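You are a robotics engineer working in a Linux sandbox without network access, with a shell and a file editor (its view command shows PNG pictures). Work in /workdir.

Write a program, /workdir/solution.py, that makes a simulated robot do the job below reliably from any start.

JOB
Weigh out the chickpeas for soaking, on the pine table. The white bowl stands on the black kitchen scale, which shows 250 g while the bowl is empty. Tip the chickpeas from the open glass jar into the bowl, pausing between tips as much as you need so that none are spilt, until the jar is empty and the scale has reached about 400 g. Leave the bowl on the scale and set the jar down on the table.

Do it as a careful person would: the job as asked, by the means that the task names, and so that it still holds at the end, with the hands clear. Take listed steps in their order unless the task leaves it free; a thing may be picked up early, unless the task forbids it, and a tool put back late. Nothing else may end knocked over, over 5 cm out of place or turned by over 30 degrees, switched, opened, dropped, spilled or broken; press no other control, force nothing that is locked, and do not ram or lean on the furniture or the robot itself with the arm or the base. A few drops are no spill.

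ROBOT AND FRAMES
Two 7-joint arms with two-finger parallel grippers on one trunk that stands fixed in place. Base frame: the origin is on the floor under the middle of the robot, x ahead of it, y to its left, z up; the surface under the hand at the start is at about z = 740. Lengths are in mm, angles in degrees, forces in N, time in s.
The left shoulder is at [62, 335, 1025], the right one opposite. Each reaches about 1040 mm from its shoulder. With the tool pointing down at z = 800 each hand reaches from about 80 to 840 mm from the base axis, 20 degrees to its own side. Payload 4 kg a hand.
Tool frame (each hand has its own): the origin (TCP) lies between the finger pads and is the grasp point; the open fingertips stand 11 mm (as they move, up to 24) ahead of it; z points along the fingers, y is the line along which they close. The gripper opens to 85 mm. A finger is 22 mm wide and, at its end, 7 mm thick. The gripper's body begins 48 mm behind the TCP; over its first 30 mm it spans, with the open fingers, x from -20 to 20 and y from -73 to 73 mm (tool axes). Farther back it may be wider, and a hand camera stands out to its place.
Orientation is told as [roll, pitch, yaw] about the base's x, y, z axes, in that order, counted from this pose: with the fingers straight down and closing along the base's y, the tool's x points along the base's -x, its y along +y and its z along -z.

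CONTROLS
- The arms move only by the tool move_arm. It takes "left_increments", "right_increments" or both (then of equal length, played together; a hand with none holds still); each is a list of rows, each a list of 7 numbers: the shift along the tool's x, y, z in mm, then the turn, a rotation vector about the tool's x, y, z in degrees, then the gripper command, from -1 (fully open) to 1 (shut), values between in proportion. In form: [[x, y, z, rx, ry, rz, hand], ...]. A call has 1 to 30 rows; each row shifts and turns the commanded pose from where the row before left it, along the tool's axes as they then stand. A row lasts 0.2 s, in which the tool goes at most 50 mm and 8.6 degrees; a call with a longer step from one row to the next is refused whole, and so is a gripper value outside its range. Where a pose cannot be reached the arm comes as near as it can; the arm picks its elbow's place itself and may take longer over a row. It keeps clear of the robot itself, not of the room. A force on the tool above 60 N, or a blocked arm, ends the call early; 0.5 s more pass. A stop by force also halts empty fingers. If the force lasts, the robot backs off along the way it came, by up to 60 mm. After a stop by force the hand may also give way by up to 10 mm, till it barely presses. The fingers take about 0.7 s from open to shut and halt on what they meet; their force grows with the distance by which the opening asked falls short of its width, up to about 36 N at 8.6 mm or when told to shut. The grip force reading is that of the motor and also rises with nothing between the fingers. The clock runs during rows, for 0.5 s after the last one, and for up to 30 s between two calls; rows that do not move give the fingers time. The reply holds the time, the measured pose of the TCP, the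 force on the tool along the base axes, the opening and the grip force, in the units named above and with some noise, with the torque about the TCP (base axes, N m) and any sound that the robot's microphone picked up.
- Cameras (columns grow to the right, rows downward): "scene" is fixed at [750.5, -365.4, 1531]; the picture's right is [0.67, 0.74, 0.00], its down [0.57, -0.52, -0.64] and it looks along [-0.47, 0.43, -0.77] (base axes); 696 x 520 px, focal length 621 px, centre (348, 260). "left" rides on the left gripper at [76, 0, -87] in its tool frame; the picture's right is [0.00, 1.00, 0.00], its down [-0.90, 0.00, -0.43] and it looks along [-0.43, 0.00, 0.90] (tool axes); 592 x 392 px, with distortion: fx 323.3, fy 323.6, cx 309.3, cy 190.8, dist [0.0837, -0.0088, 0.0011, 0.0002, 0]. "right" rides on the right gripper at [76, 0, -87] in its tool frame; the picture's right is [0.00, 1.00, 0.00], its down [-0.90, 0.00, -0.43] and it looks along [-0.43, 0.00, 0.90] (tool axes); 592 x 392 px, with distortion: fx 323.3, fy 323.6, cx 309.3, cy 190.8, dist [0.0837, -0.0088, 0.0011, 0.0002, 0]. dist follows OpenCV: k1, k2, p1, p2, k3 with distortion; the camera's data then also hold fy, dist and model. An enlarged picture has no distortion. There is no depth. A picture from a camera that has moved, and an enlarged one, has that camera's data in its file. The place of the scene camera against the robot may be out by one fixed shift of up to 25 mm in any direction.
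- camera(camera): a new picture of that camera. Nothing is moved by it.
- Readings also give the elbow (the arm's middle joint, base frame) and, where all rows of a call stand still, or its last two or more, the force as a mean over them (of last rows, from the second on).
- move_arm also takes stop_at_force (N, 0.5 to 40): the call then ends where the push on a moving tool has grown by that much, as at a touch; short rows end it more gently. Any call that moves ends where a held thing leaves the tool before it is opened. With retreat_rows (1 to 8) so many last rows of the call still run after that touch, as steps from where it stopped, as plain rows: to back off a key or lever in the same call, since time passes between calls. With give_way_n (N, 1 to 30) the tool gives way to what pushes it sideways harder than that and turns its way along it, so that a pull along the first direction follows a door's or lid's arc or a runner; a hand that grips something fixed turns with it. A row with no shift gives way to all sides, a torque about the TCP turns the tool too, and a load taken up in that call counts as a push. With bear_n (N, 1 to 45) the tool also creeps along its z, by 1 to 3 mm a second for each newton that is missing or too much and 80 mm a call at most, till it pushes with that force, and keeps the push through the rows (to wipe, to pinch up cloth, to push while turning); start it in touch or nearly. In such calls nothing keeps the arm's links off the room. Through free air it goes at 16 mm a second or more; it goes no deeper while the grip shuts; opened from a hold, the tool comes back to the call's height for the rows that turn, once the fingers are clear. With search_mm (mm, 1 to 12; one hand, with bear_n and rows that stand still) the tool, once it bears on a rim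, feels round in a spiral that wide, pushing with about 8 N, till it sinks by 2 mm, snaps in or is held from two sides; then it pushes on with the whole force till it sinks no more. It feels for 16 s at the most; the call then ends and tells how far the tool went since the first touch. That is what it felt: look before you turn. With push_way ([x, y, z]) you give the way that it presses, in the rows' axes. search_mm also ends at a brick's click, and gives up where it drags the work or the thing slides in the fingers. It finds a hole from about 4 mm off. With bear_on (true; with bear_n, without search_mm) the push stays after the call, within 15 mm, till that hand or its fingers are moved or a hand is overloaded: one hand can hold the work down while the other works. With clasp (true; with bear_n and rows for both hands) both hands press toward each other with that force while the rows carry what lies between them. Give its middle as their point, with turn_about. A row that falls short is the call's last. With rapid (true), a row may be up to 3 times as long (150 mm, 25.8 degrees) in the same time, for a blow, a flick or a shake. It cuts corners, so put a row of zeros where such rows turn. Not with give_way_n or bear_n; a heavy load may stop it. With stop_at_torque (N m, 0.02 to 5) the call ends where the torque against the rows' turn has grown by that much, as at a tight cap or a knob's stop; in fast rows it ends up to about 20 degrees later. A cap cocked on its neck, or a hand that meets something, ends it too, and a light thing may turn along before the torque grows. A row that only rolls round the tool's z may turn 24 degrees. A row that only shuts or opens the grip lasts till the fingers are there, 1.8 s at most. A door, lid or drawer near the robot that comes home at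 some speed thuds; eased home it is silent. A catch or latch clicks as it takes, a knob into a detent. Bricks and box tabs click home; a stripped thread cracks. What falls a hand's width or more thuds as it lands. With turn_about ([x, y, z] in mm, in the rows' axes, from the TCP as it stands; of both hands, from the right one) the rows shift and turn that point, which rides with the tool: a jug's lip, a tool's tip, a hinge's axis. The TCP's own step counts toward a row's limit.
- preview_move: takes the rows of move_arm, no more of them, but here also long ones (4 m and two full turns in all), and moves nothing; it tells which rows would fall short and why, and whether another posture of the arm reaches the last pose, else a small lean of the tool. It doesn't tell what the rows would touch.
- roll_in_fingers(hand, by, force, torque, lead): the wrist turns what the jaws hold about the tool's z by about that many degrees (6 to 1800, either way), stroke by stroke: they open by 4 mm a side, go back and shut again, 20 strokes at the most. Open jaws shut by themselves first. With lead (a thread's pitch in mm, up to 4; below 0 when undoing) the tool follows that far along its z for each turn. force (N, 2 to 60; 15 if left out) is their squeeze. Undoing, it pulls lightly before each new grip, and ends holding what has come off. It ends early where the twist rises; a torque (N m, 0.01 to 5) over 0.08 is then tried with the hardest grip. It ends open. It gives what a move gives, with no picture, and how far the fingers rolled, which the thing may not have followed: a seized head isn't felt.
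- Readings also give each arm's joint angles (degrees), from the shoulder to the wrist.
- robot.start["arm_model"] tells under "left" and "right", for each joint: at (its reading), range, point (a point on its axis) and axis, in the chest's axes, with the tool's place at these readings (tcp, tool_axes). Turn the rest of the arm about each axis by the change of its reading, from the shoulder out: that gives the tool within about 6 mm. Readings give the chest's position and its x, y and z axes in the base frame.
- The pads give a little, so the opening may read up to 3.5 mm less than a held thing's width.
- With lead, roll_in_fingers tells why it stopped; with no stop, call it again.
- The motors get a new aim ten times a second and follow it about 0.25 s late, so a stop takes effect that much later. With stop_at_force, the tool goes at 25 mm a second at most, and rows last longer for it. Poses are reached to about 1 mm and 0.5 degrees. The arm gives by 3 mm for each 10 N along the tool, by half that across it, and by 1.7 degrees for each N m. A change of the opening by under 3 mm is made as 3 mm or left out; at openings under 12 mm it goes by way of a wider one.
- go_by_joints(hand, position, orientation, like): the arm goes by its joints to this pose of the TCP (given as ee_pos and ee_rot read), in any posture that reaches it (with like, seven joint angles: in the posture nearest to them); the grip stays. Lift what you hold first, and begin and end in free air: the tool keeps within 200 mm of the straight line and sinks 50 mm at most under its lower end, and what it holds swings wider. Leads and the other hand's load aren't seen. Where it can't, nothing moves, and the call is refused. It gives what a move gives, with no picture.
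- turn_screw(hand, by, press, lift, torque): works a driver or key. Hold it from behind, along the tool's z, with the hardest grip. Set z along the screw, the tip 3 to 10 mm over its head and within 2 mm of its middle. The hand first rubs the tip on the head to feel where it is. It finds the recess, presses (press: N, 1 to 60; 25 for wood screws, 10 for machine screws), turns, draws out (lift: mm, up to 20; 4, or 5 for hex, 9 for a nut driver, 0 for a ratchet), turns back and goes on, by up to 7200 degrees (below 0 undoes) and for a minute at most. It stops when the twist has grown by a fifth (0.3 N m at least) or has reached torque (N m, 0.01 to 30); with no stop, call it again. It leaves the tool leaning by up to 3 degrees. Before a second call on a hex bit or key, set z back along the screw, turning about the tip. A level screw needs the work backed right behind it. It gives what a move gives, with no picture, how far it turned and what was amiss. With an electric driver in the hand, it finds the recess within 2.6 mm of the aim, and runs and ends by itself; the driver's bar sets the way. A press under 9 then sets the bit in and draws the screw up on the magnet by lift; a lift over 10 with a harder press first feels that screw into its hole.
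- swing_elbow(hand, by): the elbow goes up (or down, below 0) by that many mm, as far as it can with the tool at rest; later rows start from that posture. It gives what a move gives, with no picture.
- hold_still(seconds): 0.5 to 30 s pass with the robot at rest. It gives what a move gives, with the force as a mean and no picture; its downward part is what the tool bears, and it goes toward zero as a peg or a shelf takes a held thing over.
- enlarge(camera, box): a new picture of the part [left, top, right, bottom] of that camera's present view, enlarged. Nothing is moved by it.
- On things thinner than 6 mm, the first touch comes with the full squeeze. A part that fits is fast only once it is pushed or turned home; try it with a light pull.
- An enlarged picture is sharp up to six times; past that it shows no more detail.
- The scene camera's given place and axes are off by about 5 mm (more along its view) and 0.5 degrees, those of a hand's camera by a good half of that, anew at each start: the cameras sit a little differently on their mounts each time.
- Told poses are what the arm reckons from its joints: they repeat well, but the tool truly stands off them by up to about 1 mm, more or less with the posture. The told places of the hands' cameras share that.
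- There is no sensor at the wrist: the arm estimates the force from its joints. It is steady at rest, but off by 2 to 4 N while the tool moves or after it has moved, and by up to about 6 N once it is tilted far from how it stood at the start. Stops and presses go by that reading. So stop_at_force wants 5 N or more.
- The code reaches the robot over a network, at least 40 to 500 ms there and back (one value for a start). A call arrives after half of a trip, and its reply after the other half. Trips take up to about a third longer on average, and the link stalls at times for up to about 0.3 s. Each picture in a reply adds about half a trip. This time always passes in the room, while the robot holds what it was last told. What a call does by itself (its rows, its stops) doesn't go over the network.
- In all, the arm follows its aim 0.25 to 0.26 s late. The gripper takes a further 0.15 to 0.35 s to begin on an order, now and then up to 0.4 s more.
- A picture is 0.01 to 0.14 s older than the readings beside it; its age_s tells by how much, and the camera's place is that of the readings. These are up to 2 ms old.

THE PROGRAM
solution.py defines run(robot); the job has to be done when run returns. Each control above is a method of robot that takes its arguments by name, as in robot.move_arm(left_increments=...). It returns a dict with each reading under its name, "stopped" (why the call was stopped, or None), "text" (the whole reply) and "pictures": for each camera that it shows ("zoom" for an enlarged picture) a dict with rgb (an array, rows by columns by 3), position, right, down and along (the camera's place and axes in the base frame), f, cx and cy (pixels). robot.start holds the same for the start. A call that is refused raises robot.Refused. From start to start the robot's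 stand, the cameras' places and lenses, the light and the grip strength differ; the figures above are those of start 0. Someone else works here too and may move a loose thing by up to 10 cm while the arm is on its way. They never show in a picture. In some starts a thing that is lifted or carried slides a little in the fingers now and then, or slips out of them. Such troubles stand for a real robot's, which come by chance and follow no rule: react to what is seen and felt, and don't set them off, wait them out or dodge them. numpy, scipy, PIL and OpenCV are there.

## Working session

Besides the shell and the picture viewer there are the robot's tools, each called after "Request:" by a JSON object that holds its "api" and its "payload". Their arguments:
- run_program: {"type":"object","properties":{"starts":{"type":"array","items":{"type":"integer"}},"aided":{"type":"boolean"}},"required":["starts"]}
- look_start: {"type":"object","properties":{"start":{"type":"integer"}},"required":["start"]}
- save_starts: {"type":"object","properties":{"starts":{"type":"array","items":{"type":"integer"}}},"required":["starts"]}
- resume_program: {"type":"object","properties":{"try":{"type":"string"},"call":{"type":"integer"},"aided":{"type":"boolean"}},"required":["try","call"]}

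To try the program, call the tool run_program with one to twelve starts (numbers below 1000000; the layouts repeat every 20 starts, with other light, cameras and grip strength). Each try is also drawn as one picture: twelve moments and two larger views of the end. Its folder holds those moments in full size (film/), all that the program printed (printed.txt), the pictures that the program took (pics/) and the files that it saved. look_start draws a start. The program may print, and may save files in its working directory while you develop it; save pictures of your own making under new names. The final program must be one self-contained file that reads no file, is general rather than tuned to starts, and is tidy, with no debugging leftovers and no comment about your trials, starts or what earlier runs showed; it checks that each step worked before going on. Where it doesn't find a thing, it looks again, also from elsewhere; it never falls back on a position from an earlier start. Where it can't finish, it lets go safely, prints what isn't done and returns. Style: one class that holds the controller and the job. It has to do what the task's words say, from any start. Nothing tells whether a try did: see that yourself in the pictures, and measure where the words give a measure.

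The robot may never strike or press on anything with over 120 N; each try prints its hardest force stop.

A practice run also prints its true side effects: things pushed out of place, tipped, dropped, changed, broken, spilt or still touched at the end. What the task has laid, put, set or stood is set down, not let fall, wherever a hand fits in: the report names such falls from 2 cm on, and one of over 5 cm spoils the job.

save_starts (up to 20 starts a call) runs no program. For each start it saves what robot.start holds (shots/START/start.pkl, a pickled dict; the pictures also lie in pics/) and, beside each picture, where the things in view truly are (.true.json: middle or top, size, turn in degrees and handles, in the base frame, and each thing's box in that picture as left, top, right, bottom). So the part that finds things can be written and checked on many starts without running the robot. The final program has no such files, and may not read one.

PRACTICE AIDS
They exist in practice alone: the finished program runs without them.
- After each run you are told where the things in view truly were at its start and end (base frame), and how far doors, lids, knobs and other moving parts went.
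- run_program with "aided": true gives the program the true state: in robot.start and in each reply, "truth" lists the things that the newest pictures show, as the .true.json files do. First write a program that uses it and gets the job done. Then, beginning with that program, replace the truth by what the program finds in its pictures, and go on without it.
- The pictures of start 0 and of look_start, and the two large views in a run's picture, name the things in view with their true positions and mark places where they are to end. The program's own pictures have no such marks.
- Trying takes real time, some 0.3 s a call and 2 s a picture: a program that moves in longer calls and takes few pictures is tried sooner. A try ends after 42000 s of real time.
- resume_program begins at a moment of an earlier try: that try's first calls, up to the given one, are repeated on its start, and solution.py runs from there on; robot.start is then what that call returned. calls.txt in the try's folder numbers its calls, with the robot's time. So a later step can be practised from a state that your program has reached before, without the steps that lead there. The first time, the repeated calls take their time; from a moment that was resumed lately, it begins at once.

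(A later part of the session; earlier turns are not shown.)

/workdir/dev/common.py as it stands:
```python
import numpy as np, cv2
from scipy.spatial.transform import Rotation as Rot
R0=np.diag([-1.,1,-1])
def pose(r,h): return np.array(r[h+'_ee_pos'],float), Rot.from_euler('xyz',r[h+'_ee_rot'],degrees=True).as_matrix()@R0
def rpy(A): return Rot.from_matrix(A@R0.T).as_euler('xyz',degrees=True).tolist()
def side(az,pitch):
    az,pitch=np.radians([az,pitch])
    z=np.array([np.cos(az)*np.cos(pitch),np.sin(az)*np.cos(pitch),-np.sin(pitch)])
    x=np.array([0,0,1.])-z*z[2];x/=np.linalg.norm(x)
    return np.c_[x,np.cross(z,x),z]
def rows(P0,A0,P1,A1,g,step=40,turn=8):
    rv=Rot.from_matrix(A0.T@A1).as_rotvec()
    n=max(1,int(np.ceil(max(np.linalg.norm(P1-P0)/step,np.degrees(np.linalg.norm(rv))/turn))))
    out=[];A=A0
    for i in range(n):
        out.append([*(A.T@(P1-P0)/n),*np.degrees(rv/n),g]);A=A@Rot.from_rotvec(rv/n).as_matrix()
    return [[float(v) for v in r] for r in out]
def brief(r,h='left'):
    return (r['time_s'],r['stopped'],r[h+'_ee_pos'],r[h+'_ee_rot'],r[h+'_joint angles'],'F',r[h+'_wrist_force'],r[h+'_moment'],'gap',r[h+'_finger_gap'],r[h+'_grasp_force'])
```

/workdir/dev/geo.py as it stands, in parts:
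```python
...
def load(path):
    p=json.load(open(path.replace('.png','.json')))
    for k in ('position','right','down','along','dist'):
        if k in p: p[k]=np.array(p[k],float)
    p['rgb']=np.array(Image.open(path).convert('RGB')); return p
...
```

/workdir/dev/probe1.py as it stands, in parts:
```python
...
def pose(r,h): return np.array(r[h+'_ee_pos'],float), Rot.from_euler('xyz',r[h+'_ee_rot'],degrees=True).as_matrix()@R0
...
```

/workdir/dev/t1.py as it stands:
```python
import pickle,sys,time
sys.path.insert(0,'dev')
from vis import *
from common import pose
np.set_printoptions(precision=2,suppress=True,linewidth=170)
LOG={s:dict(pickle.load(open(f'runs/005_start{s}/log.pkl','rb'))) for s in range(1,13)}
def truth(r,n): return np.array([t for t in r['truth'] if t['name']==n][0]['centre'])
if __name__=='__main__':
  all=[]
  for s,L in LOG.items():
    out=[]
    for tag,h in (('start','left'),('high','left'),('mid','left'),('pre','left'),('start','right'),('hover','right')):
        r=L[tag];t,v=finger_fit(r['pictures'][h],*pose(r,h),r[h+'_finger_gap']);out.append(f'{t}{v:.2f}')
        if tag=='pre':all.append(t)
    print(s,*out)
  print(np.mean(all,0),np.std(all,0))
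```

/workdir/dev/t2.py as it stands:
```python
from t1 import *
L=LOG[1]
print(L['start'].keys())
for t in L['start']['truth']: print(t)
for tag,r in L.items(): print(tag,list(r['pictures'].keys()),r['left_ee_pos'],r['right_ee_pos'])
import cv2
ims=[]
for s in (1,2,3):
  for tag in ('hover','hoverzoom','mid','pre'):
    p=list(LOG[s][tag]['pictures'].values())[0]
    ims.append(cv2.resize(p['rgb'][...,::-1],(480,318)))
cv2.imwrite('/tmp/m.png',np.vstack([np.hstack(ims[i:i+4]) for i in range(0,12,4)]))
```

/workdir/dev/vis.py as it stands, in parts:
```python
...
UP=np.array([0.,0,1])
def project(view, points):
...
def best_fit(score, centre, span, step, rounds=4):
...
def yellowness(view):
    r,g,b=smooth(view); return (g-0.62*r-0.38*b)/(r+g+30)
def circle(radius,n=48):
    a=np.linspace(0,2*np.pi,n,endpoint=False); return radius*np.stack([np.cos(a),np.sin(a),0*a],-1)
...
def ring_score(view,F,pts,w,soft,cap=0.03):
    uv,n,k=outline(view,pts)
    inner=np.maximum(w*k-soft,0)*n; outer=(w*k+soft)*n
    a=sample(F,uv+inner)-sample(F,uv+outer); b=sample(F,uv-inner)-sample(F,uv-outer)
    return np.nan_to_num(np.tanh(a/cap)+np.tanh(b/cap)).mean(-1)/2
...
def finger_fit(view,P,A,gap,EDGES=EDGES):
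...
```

```bash
cd /workdir; echo $PYTHONPATH; python3 dev/t2.py
```

```text
dict_keys(['stopped', 'text', 'time_s', 'left_ee_pos', 'left_ee_rot', 'left_wrist_force', 'left_moment', 'left_finger_gap', 'left_grasp_force', 'left_joint angles', 'left_elbow', 'right_ee_pos', 'right_ee_rot', 'right_wrist_force', 'right_moment', 'right_finger_gap', 'right_grasp_force', 'right_joint angles', 'right_elbow', 'chest position', 'chest axes', 'truth', 'pictures', 'arm_model'])
{'name': 'chickpea jar', 'centre': [530.0, -60.0, 804.0], 'size': [80.0, 80.0, 128.0], 'yaw': -90.0, 'tilt': 0, 'foot_top_z': [740.0, 868.0]}
{'name': 'bowl', 'centre': [548.0, 150.0, 781.0], 'size': [150.0, 146.0, 47.0], 'yaw': -90.0, 'tilt': 0, 'foot_top_z': [758.0, 805.0]}
{'name': 'kitchen scale tare button', 'centre': [444.0, 95.0, 759.0], 'handles': [[444.0, 95.0, 761.0]], 'moves': 'slides', 'axis': [0.0, 0.0, -1.0], 'now': -0.0, 'shut_open': [0.0, 2.0]}
{'name': 'kitchen scale', 'centre': [530.0, 150.0, 749.0], 'size': [170.0, 220.0, 18.0], 'yaw': -90.0, 'tilt': 0, 'foot_top_z': [740.0, 758.0]}
start ['scene', 'right', 'left'] [423.0, 180.3, 1147.2] [441.3, -130.1, 1130.4]
hover ['right'] [423.1, 180.3, 1147.2] [479.7, -139.9, 1149.6]
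hoverzoom ['zoom'] [423.1, 180.3, 1147.2] [479.7, -139.9, 1149.6]
disp0 ['zoom'] [423.1, 180.3, 1147.2] [479.7, -139.9, 1149.6]
high ['left'] [396.2, -59.9, 997.3] [479.6, -140.0, 1149.7]
mid ['left'] [406.8, -59.8, 866.8] [479.6, -140.0, 1149.7]
pre ['left'] [435.9, -60.8, 806.3] [479.6, -140.0, 1149.7]
near ['left'] [485.5, -59.9, 797.6] [479.6, -140.0, 1149.7]
in ['left'] [525.9, -59.9, 796.6] [479.6, -140.0, 1149.7]
shut ['left'] [525.5, -60.2, 796.5] [479.6, -140.0, 1149.7]
tilt0 ['left'] [555.3, 11.8, 807.7] [479.7, -140.0, 1149.6]
tilt60 ['left'] [554.2, 28.8, 859.5] [479.6, -139.9, 1149.7]
tilt100 ['left'] [550.7, 60.1, 865.1] [479.7, -140.0, 1149.7]
tilt120 ['left'] [548.2, 82.2, 879.2] [479.6, -139.9, 1149.6]
tilt150 ['left'] [546.2, 122.0, 893.4] [479.6, -140.0, 1149.6]
back ['left'] [555.2, 12.6, 808.5] [479.6, -140.0, 1149.7]
endhover ['right'] [526.2, -60.2, 816.4] [479.6, -140.0, 1149.6]
endzoom ['zoom'] [526.2, -60.2, 816.4] [479.6, -140.0, 1149.6]
disp1 ['zoom'] [526.2, -60.2, 816.4] [479.6, -140.0, 1149.6]
out ['left'] [436.9, -59.4, 796.1] [479.6, -140.0, 1149.7]
```

View /tmp/m.png

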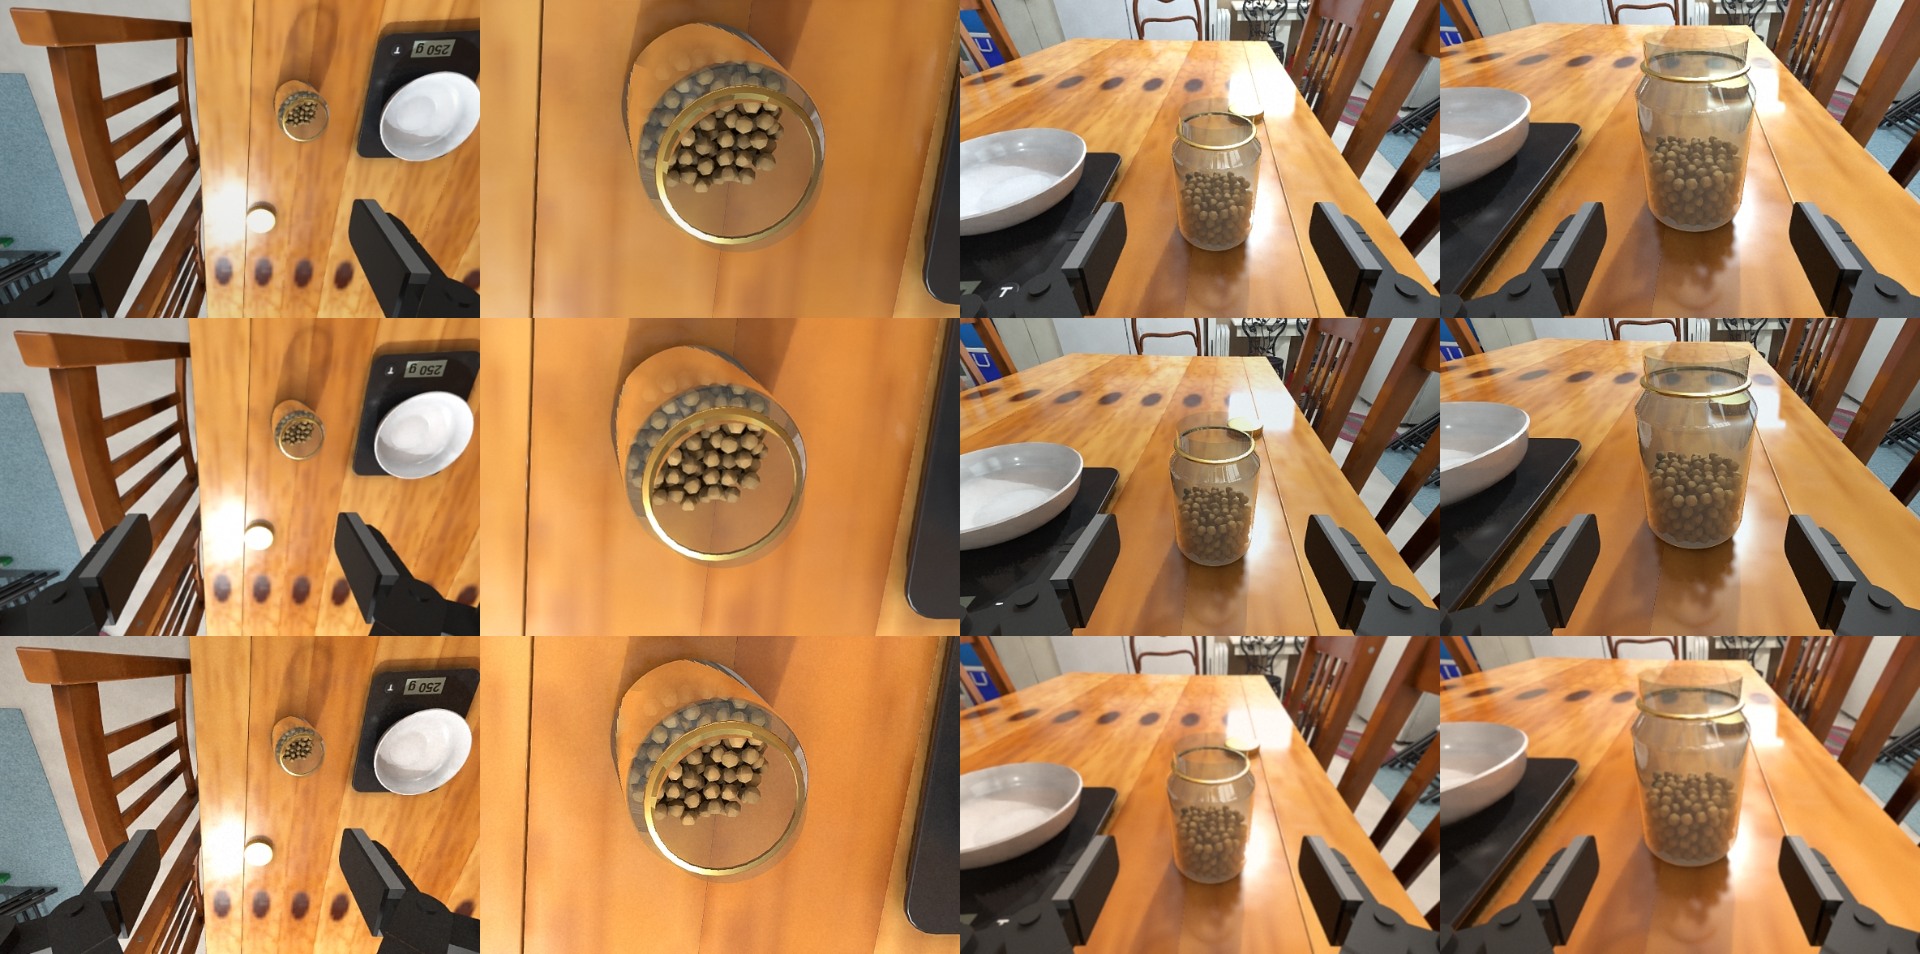

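```bash
cd /workdir; cat > dev/t2.py <<'E'
from t1 import *
def corrected(L,tag,h,t):
    r=L[tag];v=dict(list(r['pictures'].values())[0] if h not in r['pictures'] else r['pictures'][h]);P,A=pose(r,h)
    v['position']=np.array(v['position'])+A@t
    return v
def tfit(L,h):
    r=L['pre' if h=='left' else 'hover'];return finger_fit(r['pictures'][h],*pose(r,h),r[h+'_finger_gap'])[0]
if __name__=='__main__':
  U=circle(1,64)
  for s,L in LOG.items():
    tl,tr=tfit(L,'left'),tfit(L,'right');J=truth(L['start'],'chickpea jar')
    out=[]
    for tag,h,t in (('mid','left',tl),('pre','left',tl),('near','left',tl),('in','left',tl),('hoverzoom','right',tr)):
        v=corrected(L,tag,h,t);F=yellowness(v)
        def sc(G): return ring_score(v,F,G[:,None,:3]+34*U,1.7,1.2)
        t0=time.time()
        c,val=best_fit(sc,[J[0],J[1],853],[6,6,6],1.5)
        out.append(f'{c-[J[0],J[1],740]}{val:.2f}')
    print(s,*out,round(time.time()-t0,2))
E
python3 dev/t2.py
```

```text
1 [  9.94  -1.5  107.38]0.53 [  4.12  -2.44 110.75]0.24 [  8.25  -0.75 110.38]0.28 [  6.19  -0.19 109.44]0.38 [  1.69   3.38 106.25]0.23 0.03
2 [  9.94  -2.81 106.81]0.59 [  9.94  -2.25 109.44]0.31 [  7.31  -2.06 109.62]0.34 [  4.69  -1.5  109.06]0.33 [  1.5    1.69 106.06]0.26 0.03
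3 [  9.94  -0.38 107.56]0.53 [  8.44  -0.75 110.56]0.26 [  8.25   0.19 110.  ]0.31 [  6.38   0.75 109.44]0.31 [ -3.56  -0.94 113.38]0.26 0.06
4 [  9.94  -0.75 107.56]0.55 [  1.12  -3.   111.5 ]0.24 [  8.06  -0.75 110.  ]0.27 [  6.    -0.19 109.06]0.36 [ -0.75   2.62 113.19]0.25 0.06
5 [  9.94  -0.38 107.  ]0.52 [  2.44  -1.69 110.94]0.19 [  8.44   0.19 109.62]0.23 [  7.12   0.75 109.06]0.25 [ -3.75  -1.69 119.  ]0.24 0.03
6 [  9.94  -0.75 106.25]0.48 [  2.81  -3.19 110.  ]0.22 [  9.56  -0.19 109.62]0.26 [  7.12   0.   108.88]0.32 [ -2.25  -3.   116.56]0.23 0.03
7 [  9.94   0.19 108.5 ]0.52 [  2.44  -2.06 112.62]0.20 [  8.06   0.   111.12]0.30 [  6.     0.19 110.19]0.34 [ -3.38  -2.25 118.06]0.24 0.03
8 [  9.94   0.19 109.25]0.56 [  0.75  -2.62 113.  ]0.20 [  8.44   0.38 111.69]0.26 [  5.81   0.56 111.5 ]0.32 [  0.94   2.25 107.75]0.25 0.03
9 [  9.94  -0.19 107.38]0.51 [  6.94  -0.75 110.94]0.18 [  3.75  -0.19 110.  ]0.17 [  6.75   0.38 109.44]0.30 [  0.19   1.88 106.25]0.26 0.04
10 [  9.94  -1.69 106.81]0.60 [  8.44  -1.12 109.81]0.25 [  8.25  -0.38 109.25]0.29 [  5.44  -0.19 108.88]0.33 [  3.19   0.   106.25]0.26 0.03
11 [  9.94   0.19 107.38]0.44 [  7.12  -1.5  110.19]0.18 [  9.38  -0.19 109.44]0.27 [  6.75   0.56 108.88]0.29 [ -2.06  -1.88 118.06]0.23 0.04
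12 [  9.94  -0.38 107.  ]0.49 [  4.88  -1.31 110.19]0.19 [  9.56   0.56 109.44]0.26 [  6.94   0.56 109.06]0.31 [ -2.44  -3.   117.12]0.25 0.05
```

```bash
cd /workdir; cat > dev/t3.py <<'E'
from t2 import *
U=circle(1,64)
for s,L in LOG.items():
    tl,tr=tfit(L,'left'),tfit(L,'right');J=truth(L['start'],'chickpea jar')
    out=[]
    for tag,h,t in (('mid','left',tl),('pre','left',tl),('near','left',tl),('in','left',tl),('hoverzoom','right',tr)):
        v=corrected(L,tag,h,t);F=yellowness(v)
        def sc(G):
            C=np.c_[np.full(len(G),J[0]),G[:,0],G[:,1]]
            return ring_score(v,F,C[:,None]+G[:,2,None,None]*U,1.7,1.2)
        c,val=best_fit(sc,[J[1],851,32],[6,8,4],[1,1,0.5])
        out.append(f'{c-[J[1],740,0]}{val:.2f}')
    print(s,*out)
ims=[]
for s in (1,9):
  L=LOG[s];tl=tfit(L,'left');J=truth(L['start'],'chickpea jar')
  row=[]
  for tag in ('pre','near','in'):
    v=corrected(L,tag,'left',tl);F=yellowness(v)
    row.append(np.vstack([v['rgb'][:200,:,::-1],cv2.cvtColor(np.clip(128+F[:200]*1500,0,255).astype(np.uint8),cv2.COLOR_GRAY2BGR)]))
  ims.append(np.hstack(row))
cv2.imwrite('/tmp/m.png',np.vstack(ims))
E
python3 dev/t3.py
```

```text
1 [ -1.12 112.75  31.81]0.56 [  2.62 112.12  28.69]0.23 [  0.   112.62  31.31]0.25 [  0.25 112.25  31.5 ]0.37 [  0.75 118.62  31.12]0.45
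2 [ -2.62 111.75  32.06]0.60 [ -2.12 111.88  31.94]0.30 [ -2.   111.62  32.  ]0.32 [ -1.5 111.   32. ]0.32 [ -0.75 117.75  31.19]0.48
3 [ -0.25 112.62  31.69]0.57 [ -0.12 112.75  31.56]0.28 [  0.   112.38  31.69]0.28 [  0.75 112.25  31.38]0.31 [ -1.12 112.75  31.44]0.50
4 [ -0.75 112.75  31.88]0.58 [ -0.5  112.75  31.56]0.30 [  0.12 111.88  31.06]0.25 [  0.   111.75  31.5 ]0.35 [  0.62 119.75  31.19]0.48
5 [ -0.12 112.    31.81]0.54 [  1.25 112.12  30.88]0.22 [  0.88 111.62  30.94]0.23 [  0.62 111.75  31.12]0.24 [ -0.62 118.12  31.  ]0.45
6 [ -0.38 111.75  31.56]0.53 [ -0.38 111.88  31.31]0.24 [ -2.   112.25  29.69]0.25 [  0.   112.12  31.19]0.31 [ -1.75 118.5   31.  ]0.42
7 [  0.25 113.5   31.88]0.55 [  0.62 113.62  31.  ]0.23 [ -0.12 113.38  31.75]0.28 [ -0.12 112.62  31.56]0.32 [ -0.5  117.12  31.25]0.52
8 [  0.38 114.38  31.75]0.58 [  1.38 113.75  30.31]0.21 [  0.38 113.75  31.31]0.26 [  0.5  113.75  31.5 ]0.31 [  0.25 118.38  31.  ]0.51
9 [ -0.25 112.38  31.75]0.54 [  0.25 112.62  31.44]0.26 [ -2.25 112.12  29.56]0.27 [  0.   112.25  31.19]0.29 [  0.62 112.12  32.19]0.47
10 [ -1.62 111.88  31.94]0.61 [ -0.38 111.75  31.38]0.28 [ -0.25 111.5   31.56]0.27 [ -0.25 111.    31.75]0.32 [ -2.88 120.25  31.5 ]0.45
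11 [  0.38 112.62  31.56]0.49 [  0.38 112.38  31.19]0.22 [ -0.25 112.25  31.62]0.25 [  0.38 111.88  31.25]0.28 [  0.25 120.12  30.94]0.47
12 [ -0.12 112.12  31.69]0.53 [  1.25 111.88  30.81]0.24 [  0.38 112.    31.38]0.25 [  0.5  111.88  31.25]0.30 [ -2.12 119.38  30.94]0.49
```

View /tmp/m.png

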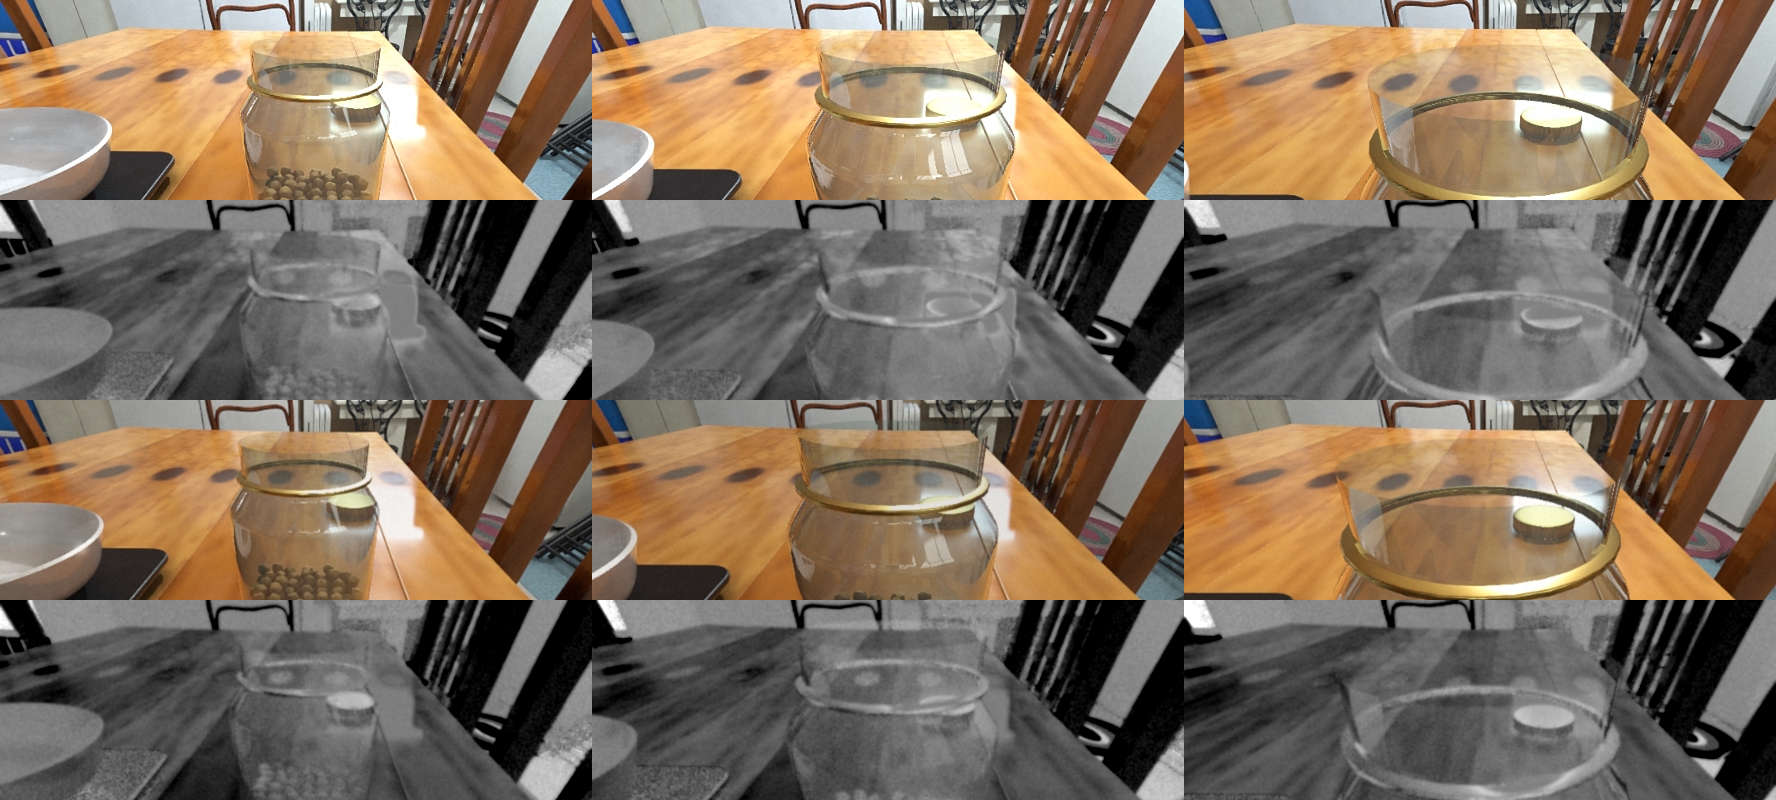

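```bash
cd /workdir; cat > dev/v2.py <<'E'
import numpy as np, cv2
from vis import project,best_fit,circle,UP
def sample(image,uv):
    flat=uv.reshape(-1,uv.shape[-2],2).astype(np.float32)
    out=[cv2.remap(image,flat[i:i+30000],None,cv2.INTER_LINEAR,borderValue=0) for i in range(0,len(flat),30000)]
    return np.concatenate(out).reshape(uv.shape[:-1]+image.shape[2:])
def features(view,s=0.8,eps=0.3,wy=40):
    rgb=cv2.GaussianBlur(view['rgb'].astype(np.float32),(0,0),s)
    r,g,b=np.moveaxis(rgb,2,0)
    Y=(g-0.62*r-0.38*b)/(r+g+30)
    I=np.dstack([np.sqrt(rgb+4),wy*Y])
    gx,gy=cv2.Sobel(I,-1,1,0)/8,cv2.Sobel(I,-1,0,1)/8
    xx,yy,xy=(gx*gx).sum(2),(gy*gy).sum(2),(gx*gy).sum(2)
    m=xx+yy+eps**2
    return Y,np.dstack([(xx-yy)/m,2*xy/m])
def outline(view,points):
    uv=project(view,points)
    t=np.roll(uv,-1,-2)-np.roll(uv,1,-2); n=np.stack([-t[...,1],t[...,0]],-1); n/=np.linalg.norm(n,axis=-1,keepdims=True)+1e-9
    scale=view['f']/np.maximum((points-view['position'])@view['along'],1)
    return uv,n,scale[...,None]
def along(E,uv,n):
    e=sample(E,uv); return e[...,0]*(n[...,0]**2-n[...,1]**2)+e[...,1]*2*n[...,0]*n[...,1]
def ring_score(view,Y,E,pts,w,a=0.5,soft=1.2,cap=0.03):
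    uv,n,k=outline(view,pts)
    inner=np.maximum(w*k-soft,0)*n; outer=(w*k+soft)*n
    y=sum(np.tanh((sample(Y,uv+s*inner)-sample(Y,uv+s*outer))/cap) for s in (1,-1)).mean(-1)/2
    e=sum(along(E,uv+s*w*k*n,n) for s in (1,-1)).mean(-1)/2
    return a*y+(1-a)*e
E
cat > dev/t3.py <<'E'
from t2 import *
import v2
U=circle(1,64)
V={}
for s,L in LOG.items():
    tl,tr=tfit(L,'left'),tfit(L,'right');J=truth(L['start'],'chickpea jar')
    for tag,h,t in (('mid','left',tl),('pre','left',tl),('near','left',tl),('in','left',tl),('hover','right',tr)):
        V[s,tag]=(corrected(L,tag,h,t),np.array([J[0],J[1],852.3]))
rng=np.random.default_rng(0)
for a,w,R,eps in ((1,1.5,31.8,.3),(0,1.5,31.8,.3),(.5,1.5,31.8,.3),(.5,1.2,31.8,.3),(.5,1.8,31.8,.3),(.5,1.5,31.8,.6),(0,1.5,31.8,.6),(0,1.2,31.8,.6),(.5,1.5,32.1,.6)):
    print(a,w,R,eps)
    for tag in ('mid','pre','near','in'):
        E=[];S=[];N=[]
        for s in LOG:
            v,J=V[s,tag];F=v2.features(v,eps=eps)
            sc=lambda G:v2.ring_score(v,*F,G[:,None,:3]+R*U,w,a)
            c,val=best_fit(sc,J+rng.uniform(-3,3,3),[8,8,6],[2,1,1])
            E.append(c-J);S.append(val)
        print('   ',tag,np.mean(E,0),np.std(E,0),np.abs(E).max(0),np.array([min(S),np.mean(S)]))
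E
time python3 dev/t3.py
```

```text
1 1.5 31.8 0.3
    mid [-0.23 -0.59  0.26] [0.79 0.86 0.87] [2.15 2.75 2.26] [0.47 0.55]
    pre [ 2.43 -0.02 -0.52] [3.48 1.14 0.95] [7.38 2.07 2.19] [0.22 0.27]
    near [ 0.28 -0.31 -0.04] [0.84 0.6  0.63] [1.64 2.03 1.21] [0.25 0.28]
    in [ 0.33 -0.01 -0.37] [0.8  0.66 0.65] [1.87 1.81 1.32] [0.25 0.32]
0 1.5 31.8 0.3
    mid [ 3.58 -1.04 -1.93] [0.61 0.83 0.63] [4.35 3.01 2.81] [0.76 0.78]
    pre [ 6.1   0.03 -2.17] [1.92 0.97 0.72] [9.47 2.21 3.  ] [0.65 0.72]
    near [ 4.23 -0.48 -1.85] [0.86 0.55 0.67] [5.85 2.01 2.36] [0.67 0.71]
    in [ 0.57 -0.18 -0.75] [0.81 0.79 0.67] [2.31 2.36 1.5 ] [0.69 0.72]
0.5 1.5 31.8 0.3
    mid [ 1.55 -0.79 -0.75] [0.81 0.85 0.82] [2.66 2.89 1.92] [0.62 0.65]
    pre [ 4.99  0.08 -1.59] [2.13 0.97 0.82] [9.07 2.32 2.95] [0.44 0.46]
    near [ 3.11 -0.48 -1.34] [1.7  0.84 0.77] [7.61 2.07 2.4 ] [0.44 0.45]
    in [ 0.58  0.06 -0.65] [0.64 0.64 0.65] [1.3  1.79 1.41] [0.47 0.5 ]
0.5 1.2 31.8 0.3
    mid [ 0.88 -0.86 -0.51] [0.77 0.82 0.81] [1.94 2.85 1.81] [0.6  0.64]
    pre [ 5.99 -0.05 -1.78] [2.   0.86 0.8 ] [9.55 2.07 3.32] [0.42 0.45]
    near [ 4.17 -1.29 -1.54] [1.25 0.55 0.72] [6.55 2.61 2.37] [0.42 0.44]
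    in [ 1.4  -0.78 -0.9 ] [0.79 0.67 0.6 ] [2.64 2.54 1.68] [0.44 0.46]
0.5 1.8 31.8 0.3
    mid [ 2.15 -0.67 -1.  ] [0.75 0.86 0.81] [3.5  2.77 2.31] [0.61 0.63]
    pre [ 6.2   0.45 -2.02] [2.12 0.89 0.81] [10.09  1.87  3.24] [0.43 0.45]
    near [ 3.45  0.26 -1.48] [1.29 0.74 0.59] [5.7  1.82 2.19] [0.41 0.43]
    in [ 0.36 -0.11 -0.65] [0.6  0.6  0.64] [1.34 1.91 1.48] [0.46 0.48]
0.5 1.5 31.8 0.6
    mid [ 1.7  -0.77 -0.83] [0.77 0.81 0.8 ] [2.64 2.83 2.01] [0.55 0.6 ]
    pre [ 5.55  0.27 -1.78] [1.99 0.97 0.72] [8.62 2.32 2.79] [0.37 0.4 ]
    near [ 3.21 -0.29 -1.39] [1.81 0.9  0.76] [8.18 2.11 2.5 ] [0.36 0.39]
    in [ 0.65  0.04 -0.71] [0.69 0.62 0.67] [1.49 1.77 1.36] [0.41 0.44]
0 1.5 31.8 0.6
    mid [ 4.04 -1.1  -2.18] [0.69 0.83 0.69] [5.1  3.04 3.3 ] [0.65 0.68]
    pre [ 5.11  0.02 -1.91] [1.95 0.94 0.87] [9.06 2.16 2.98] [0.52 0.61]
    near [ 4.11 -0.44 -1.81] [0.87 0.54 0.7 ] [5.49 1.92 2.35] [0.56 0.6 ]
    in [ 0.71 -0.13 -0.86] [0.89 0.78 0.66] [2.94 2.32 1.7 ] [0.58 0.6 ]
0 1.2 31.8 0.6
    mid [ 3.6  -1.17 -1.97] [0.87 0.82 0.78] [4.85 3.18 3.33] [0.65 0.69]
    pre [ 9.95 -0.61 -2.89] [1.97 0.89 0.88] [12.37  2.72  4.33] [0.54 0.61]
    near [ 6.08 -0.58 -2.1 ] [1.   0.56 0.7 ] [8.06 2.07 2.74] [0.56 0.6 ]
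    in [ 2.12 -0.29 -1.36] [0.58 0.61 0.62] [2.95 2.06 2.21] [0.59 0.62]
0.5 1.5 32.1 0.6
    mid [ 3.64 -0.8  -1.82] [0.84 0.85 0.81] [5.01 2.89 2.93] [0.55 0.6 ]
    pre [ 7.24  0.3  -2.22] [1.9  0.94 0.86] [10.51  2.04  3.47] [0.37 0.4 ]
    near [ 4.   -0.23 -1.63] [1.13 0.77 0.71] [5.75 2.06 2.48] [0.36 0.39]
    in [ 1.46  0.04 -1.04] [0.83 0.65 0.68] [3.07 1.68 1.7 ] [0.4  0.44]
real	0m21.165s
user	0m21.682s
sys	0m1.048s
```

```bash
cd /workdir; cat > dev/t3.py <<'E'
from t2 import *
import v2
U=circle(1,64)
V={}
for s,L in LOG.items():
    tl,tr=tfit(L,'left'),tfit(L,'right');J=truth(L['start'],'chickpea jar')
    for tag,h,t in (('mid','left',tl),('pre','left',tl),('near','left',tl),('in','left',tl),('hover','right',tr)):
        V[s,tag]=(corrected(L,tag,h,t),np.array([J[0],J[1],852.3]))
rng=np.random.default_rng(0)
if __name__=='__main__':
  for a,w,R,eps in [(a,w,R,.5) for a in (0,.5) for w in (1.3,1.6,1.9) for R in (30.9,31.2,31.5)]:
    print(a,w,R,eps,end=' ')
    for tag in ('mid','pre','near','in'):
        E=[];S=[];N=[]
        for s in LOG:
            v,J=V[s,tag];F=v2.features(v,eps=eps)
            sc=lambda G:v2.ring_score(v,*F,G[:,None,:3]+R*U,w,a)
            c,val=best_fit(sc,J+rng.uniform(-3,3,3),[8,6,6],[2,1,1])
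            E.append(c-J);S.append(val)
        print('|',np.mean(E,0).round(1),np.std(E,0).round(1),round(np.mean(S),3),end='')
    print()
E
time python3 dev/t3.py
```

```text
0 1.3 30.9 0.5 | [-2.2 -1.1  1. ] [0.7 0.8 0.7] 0.724| [ 4.6 -0.4 -1.6] [2.5 0.9 0.9] 0.643| [ 1.9 -0.4 -1. ] [1.  0.5 0.7] 0.634| [-0.4 -0.4 -0.3] [0.6 0.6 0.7] 0.654
0 1.3 31.2 0.5 | [-0.2 -1.1 -0. ] [0.7 0.8 0.7] 0.725| [ 6.4 -0.4 -2. ] [3.  0.9 1.1] 0.643| [ 3.1 -0.5 -1.3] [1.  0.6 0.6] 0.634| [ 0.4 -0.5 -0.6] [0.7 0.6 0.7] 0.654
0 1.3 31.5 0.5 | [ 1.7 -1.2 -1. ] [0.7 0.8 0.7] 0.725| [ 8.2 -0.6 -2.5] [1.9 0.8 0.8] 0.643| [ 4.4 -0.5 -1.7] [0.9 0.6 0.7] 0.634| [ 1.2 -0.4 -1. ] [0.6 0.5 0.7] 0.655
0 1.6 30.9 0.5 | [-1.7 -1.   0.9] [0.7 0.8 0.7] 0.691| [ 0.3 -0.  -0.7] [1.5 0.8 0.8] 0.649| [ 0.3 -0.4 -0.8] [1.  0.6 0.7] 0.625| [-2.1 -0.1  0.3] [0.6 0.6 0.6] 0.649
0 1.6 31.2 0.5 | [ 0.2 -1.  -0.2] [0.6 0.8 0.6] 0.693| [ 2.  -0.  -1.2] [1.7 0.9 0.7] 0.65| [ 1.6 -0.4 -1.1] [1.  0.6 0.7] 0.627| [-1.3 -0.1 -0. ] [0.6 0.6 0.6] 0.649
0 1.6 31.5 0.5 | [ 2.1 -1.  -1.1] [0.6 0.8 0.6] 0.696| [ 3.8 -0.1 -1.6] [1.8 0.9 0.7] 0.65| [ 2.7 -0.4 -1.5] [0.9 0.6 0.7] 0.629| [-0.5 -0.1 -0.4] [0.5 0.7 0.6] 0.649
0 1.9 30.9 0.5 | [-3.8 -0.6  1.5] [1.4 0.8 0.7] 0.633| [ 1.5  0.4 -1. ] [1.2 0.8 0.7] 0.613| [ 0.9  0.2 -0.9] [1.2 0.8 0.7] 0.549| [-1.5 -0.5  0.2] [1.2 1.  0.9] 0.509
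0 1.9 31.2 0.5 | [-1.9 -0.6  0.6] [1.5 0.9 0.7] 0.636| [ 3.   0.4 -1.4] [1.3 0.7 0.8] 0.617| [ 1.8  0.2 -1.2] [1.3 0.8 0.7] 0.555| [-1.2 -0.3  0.1] [0.7 0.7 0.6] 0.525
0 1.9 31.5 0.5 | [-0.2 -0.6 -0.4] [1.5 0.9 0.7] 0.639| [ 4.4  0.4 -1.8] [1.3 0.8 0.8] 0.621| [ 2.8  0.1 -1.4] [1.2 0.8 0.6] 0.561| [-0.6 -0.2 -0.2] [0.6 0.6 0.6] 0.539
0.5 1.3 30.9 0.5 | [-4.3 -0.8  2.2] [0.8 0.8 0.8] 0.616| [ 0.9  0.2 -0.5] [2.  0.9 0.9] 0.419| [-0.1 -0.6 -0.4] [1.8 0.8 0.8] 0.406| [-0.9 -0.6 -0. ] [0.8 0.6 0.6] 0.447
0.5 1.3 31.2 0.5 | [-2.4 -0.8  1.2] [0.8 0.8 0.8] 0.616| [ 2.6  0.2 -1. ] [2.  0.9 0.9] 0.419| [ 1.1 -0.6 -0.7] [1.9 0.9 0.8] 0.405| [-0.1 -0.6 -0.3] [0.8 0.6 0.6] 0.446
0.5 1.3 31.5 0.5 | [-0.5 -0.8  0.2] [0.8 0.8 0.8] 0.615| [ 3.9  0.1 -1.3] [1.9 0.8 0.9] 0.419| [ 2.3 -0.7 -1.1] [1.8 0.8 0.8] 0.405| [ 0.7 -0.7 -0.6] [0.8 0.6 0.6] 0.445
0.5 1.6 30.9 0.5 | [-3.8 -0.7  2. ] [0.7 0.8 0.8] 0.606| [ 0.3  0.3 -0.5] [1.9 0.8 0.8] 0.418| [-0.3  0.2 -0.4] [1.1 0.7 0.6] 0.405| [-1.7 -0.   0.3] [0.6 0.6 0.6] 0.455
0.5 1.6 31.2 0.5 | [-1.8 -0.7  1. ] [0.7 0.8 0.7] 0.608| [ 2.4  0.3 -1. ] [1.9 0.9 0.7] 0.419| [ 0.8  0.3 -0.7] [1.1 0.8 0.6] 0.406| [-1. -0. -0.] [0.7 0.6 0.6] 0.456
0.5 1.6 31.5 0.5 | [ 0.1 -0.7  0. ] [0.9 0.8 0.8] 0.609| [ 4.3  0.4 -1.5] [1.8 0.9 0.7] 0.42| [ 1.7  0.2 -1. ] [1.1 0.7 0.7] 0.407| [-0.2 -0.  -0.4] [0.7 0.6 0.6] 0.457
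0.5 1.9 30.9 0.5 | [-3.5 -0.5  1.8] [0.6 0.8 0.8] 0.565| [ 1.8  0.6 -0.9] [2.3 0.9 0.8] 0.387| [ 0.9  0.4 -0.8] [0.9 0.6 0.6] 0.364| [-1.9 -0.2  0.3] [0.6 0.6 0.6] 0.365
0.5 1.9 31.2 0.5 | [-1.6 -0.6  0.9] [0.6 0.8 0.7] 0.568| [ 3.2  0.5 -1.3] [2.3 0.9 0.8] 0.39| [ 2.   0.4 -1.1] [0.9 0.5 0.6] 0.368| [-1.1 -0.2 -0. ] [0.6 0.6 0.6] 0.374
0.5 1.9 31.5 0.5 | [ 0.4 -0.6 -0.1] [0.5 0.8 0.8] 0.571| [ 4.9  0.5 -1.7] [2.3 0.9 0.8] 0.393| [ 3.1  0.4 -1.4] [1.  0.6 0.6] 0.371| [-0.4 -0.2 -0.3] [0.6 0.6 0.6] 0.383
real	0m37.872s
user	0m37.688s
sys	0m0.372s
```

```bash
cd /workdir; cat >> dev/v2.py <<'E'
def plan_view(view,z,low,high,mm):
    x,y=np.meshgrid(np.arange(low[0],high[0],mm),np.arange(low[1],high[1],mm),indexing='ij')
    pts=np.dstack([x,y,np.full_like(x,z)])
    return cv2.remap(view['rgb'],project(view,pts).astype(np.float32),None,cv2.INTER_LINEAR,borderMode=cv2.BORDER_REPLICATE),pts
def circles(view,z,radius,n=4,mm=1.5,band=2.0):
    top,pts=plan_view(view,z,(200.,-550),(950,550),mm)
    _,E=features({'rgb':top},eps=0.5)
    k=int(radius/mm)+4; v,u=np.mgrid[-k:k+1,-k:k+1]*mm; r=np.hypot(u,v)+1e-6
    w=np.exp(-((r-radius)/band)**2); w/=w.sum()
    votes=cv2.filter2D(E[...,0],-1,w*(u*u-v*v)/r**2)+cv2.filter2D(E[...,1],-1,w*2*u*v/r**2)
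    out=[]
    for _ in range(n):
        i,j=np.unravel_index(votes.argmax(),votes.shape); out.append((pts[i,j],votes[i,j])); cv2.circle(votes,(int(j),int(i)),int(12/mm),-1,-1)
    return out
E
cat > dev/t4.py <<'E'
import pickle,json,time,sys
from v2 import *
np.set_printoptions(precision=1,suppress=True,linewidth=200)
U=circle(1,64)
for s in range(20):
    d=pickle.load(open(f'shots/{s}/start.pkl','rb'))
    jy=[t for t in json.load(open(f'shots/{s}/pics/000_right.true.json')) if t['name']=='chickpea jar'][0]['centre'][1] if 0 else None
    import glob
    f=sorted(glob.glob(f'shots/{s}/pics/*right.true.json'))[0]; T=json.load(open(f)); T=T if isinstance(T,list) else list(T.values())[-1]
    J=np.array([t for t in T if t['name']=='chickpea jar'][0]['centre']);J[2]=852.3
    line=f'{s:2d} '
    for c in ('right','left','scene'):
        v=d['pictures'][c];F=features(v,eps=.5);res=[]
        for X,vote in circles(v,852.3,31.3):
            p,val=best_fit(lambda G:ring_score(v,*F,G[:,None,:3]+31.3*U,1.55),X,[3,3,0],[1,1,1],3)
            res.append((np.linalg.norm((p-J)[:2]),val,vote,p-J))
        good=[r for r in res if r[0]<40];bad=[r for r in res if r[0]>=40]
        g=max(good,key=lambda r:r[1]) if good else None
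        line+=f'| {c} '+(f'{g[3][:2]} {g[1]:.2f} v{g[2]:.2f}' if g else 'none')+f' bad {max([r[1] for r in bad],default=0):.2f} '
    print(line)
E
time python3 dev/t4.py
```

```text
 0 | right [ 2.8 -1.5] 0.46 v0.50 bad 0.31 | left [-1.2  2.2] 0.44 v0.54 bad 0.12 | scene [-3.5 -9. ] 0.44 v0.51 bad 0.22 
 1 | right [0. 3.] 0.41 v0.49 bad 0.24 | left [2.5 4.2] 0.50 v0.57 bad 0.22 | scene [3.5 5. ] 0.42 v0.50 bad 0.15 
 2 | right [-1.2 -4. ] 0.45 v0.46 bad 0.28 | left [-2.5 -0.8] 0.53 v0.62 bad 0.13 | scene [-2.2 -4.8] 0.52 v0.51 bad 0.11 
 3 | right [-3.8 -5.2] 0.51 v0.57 bad 0.27 | left [-1.   0.5] 0.46 v0.53 bad 0.14 | scene [-4.   3.2] 0.39 v0.43 bad 0.17 
 4 | right [-1.  1.] 0.50 v0.54 bad 0.29 | left [1.8 3. ] 0.51 v0.60 bad 0.16 | scene [ 1.5 -6.5] 0.58 v0.60 bad 0.19 
 5 | right [ 0.8 -2.5] 0.45 v0.49 bad 0.30 | left [-1.8  1.8] 0.42 v0.47 bad 0.19 | scene [ -6.8 -10.5] 0.48 v0.51 bad 0.15 
 6 | right [ 2.5 -0.5] 0.49 v0.55 bad 0.29 | left [4.2 0.8] 0.46 v0.55 bad 0.18 | scene [ 1.  17.8] 0.50 v0.51 bad 0.20 
 7 | right [ 0.8 -0.2] 0.51 v0.57 bad 0.30 | left [-0.2 -1.2] 0.51 v0.59 bad 0.16 | scene [20.8 -2.5] 0.52 v0.59 bad 0.20 
 8 | right [5. 0.] 0.46 v0.56 bad 0.31 | left [ 3.5 -7.2] 0.41 v0.56 bad 0.22 | scene [-5.8 -0.2] 0.47 v0.49 bad 0.19 
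 9 | right [-3.5 -4.5] 0.52 v0.57 bad 0.26 | left [-0.8 -4.5] 0.44 v0.59 bad 0.18 | scene [0.8 7.5] 0.59 v0.54 bad 0.19 
10 | right [ 4.  -0.8] 0.41 v0.48 bad 0.30 | left [-1.8  1.2] 0.40 v0.47 bad 0.19 | scene [19.8 -7. ] 0.51 v0.57 bad 0.22 
11 | right [-2.8 -0.8] 0.43 v0.45 bad 0.26 | left [ 0.  -0.2] 0.38 v0.49 bad 0.20 | scene [9.2 2.2] 0.62 v0.59 bad 0.20 
12 | right [ 3.  -3.2] 0.52 v0.60 bad 0.27 | left [-1.2 -1.5] 0.44 v0.55 bad 0.19 | scene [ 1.2 -1.8] 0.60 v0.61 bad 0.21 
13 | right [-4.8  2.2] 0.52 v0.57 bad 0.27 | left [ 5.8 -5.2] 0.46 v0.57 bad 0.19 | scene [ 7.2 -5.2] 0.53 v0.50 bad 0.19 
14 | right [ 8.2 -0.8] 0.45 v0.53 bad 0.31 | left [3.5 0. ] 0.48 v0.56 bad 0.17 | scene [ 7.  -7.8] 0.39 v0.51 bad 0.19 
15 | right [5.  4.2] 0.43 v0.54 bad 0.27 | left [4.2 1.5] 0.40 v0.53 bad 0.17 | scene [6.8 7.5] 0.55 v0.53 bad 0.20 
16 | right [3.8 1. ] 0.49 v0.55 bad 0.27 | left [-1.2 -1. ] 0.50 v0.60 bad 0.14 | scene [ 8.2 -2.5] 0.56 v0.57 bad 0.20 
17 | right [ 3.5 -1. ] 0.52 v0.51 bad 0.32 | left [ 2. -5.] 0.49 v0.53 bad 0.20 | scene [5.2 0.5] 0.45 v0.43 bad 0.19 
18 | right [-1.5 -5. ] 0.57 v0.58 bad 0.31 | left [0.5 0. ] 0.50 v0.58 bad 0.13 | scene [19.5 -3. ] 0.59 v0.60 bad 0.19 
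19 | right [-1.  -1.2] 0.50 v0.55 bad 0.30 | left [-2.8 -7.2] 0.43 v0.55 bad 0.21 | scene [ 3.5 -0.8] 0.52 v0.51 bad 0.15 
real	0m7.373s
user	0m6.885s
sys	0m0.641s
```

```bash
cd /workdir; cat > dev/t5.py <<'E'
from t2 import *
import v2
ims=[]
for s in (1,2,4,7,9,11):
    L=LOG[s];B=truth(L['start'],'bowl')
    row=[]
    for tag,h in (('hover','right'),('start','left'),('start','scene')):
        v=L[tag]['pictures'][h]
        for z in (805,758):
            top,_=v2.plan_view(v,z,B[:2]-150,B[:2]+150,1.0)
            top=top[::-1,::-1].copy()
            if z==805: cv2.circle(top,(149,149),77,(255,0,0),1)
            else: cv2.rectangle(top,(149-85,149+18-110),(149+85,149+18+110),(0,255,0),1)
            row.append(top[...,::-1])
    ims.append(np.hstack(row))
cv2.imwrite('/tmp/m.png',np.vstack(ims))
E
python3 dev/t5.py
```

```text
(no output)
```

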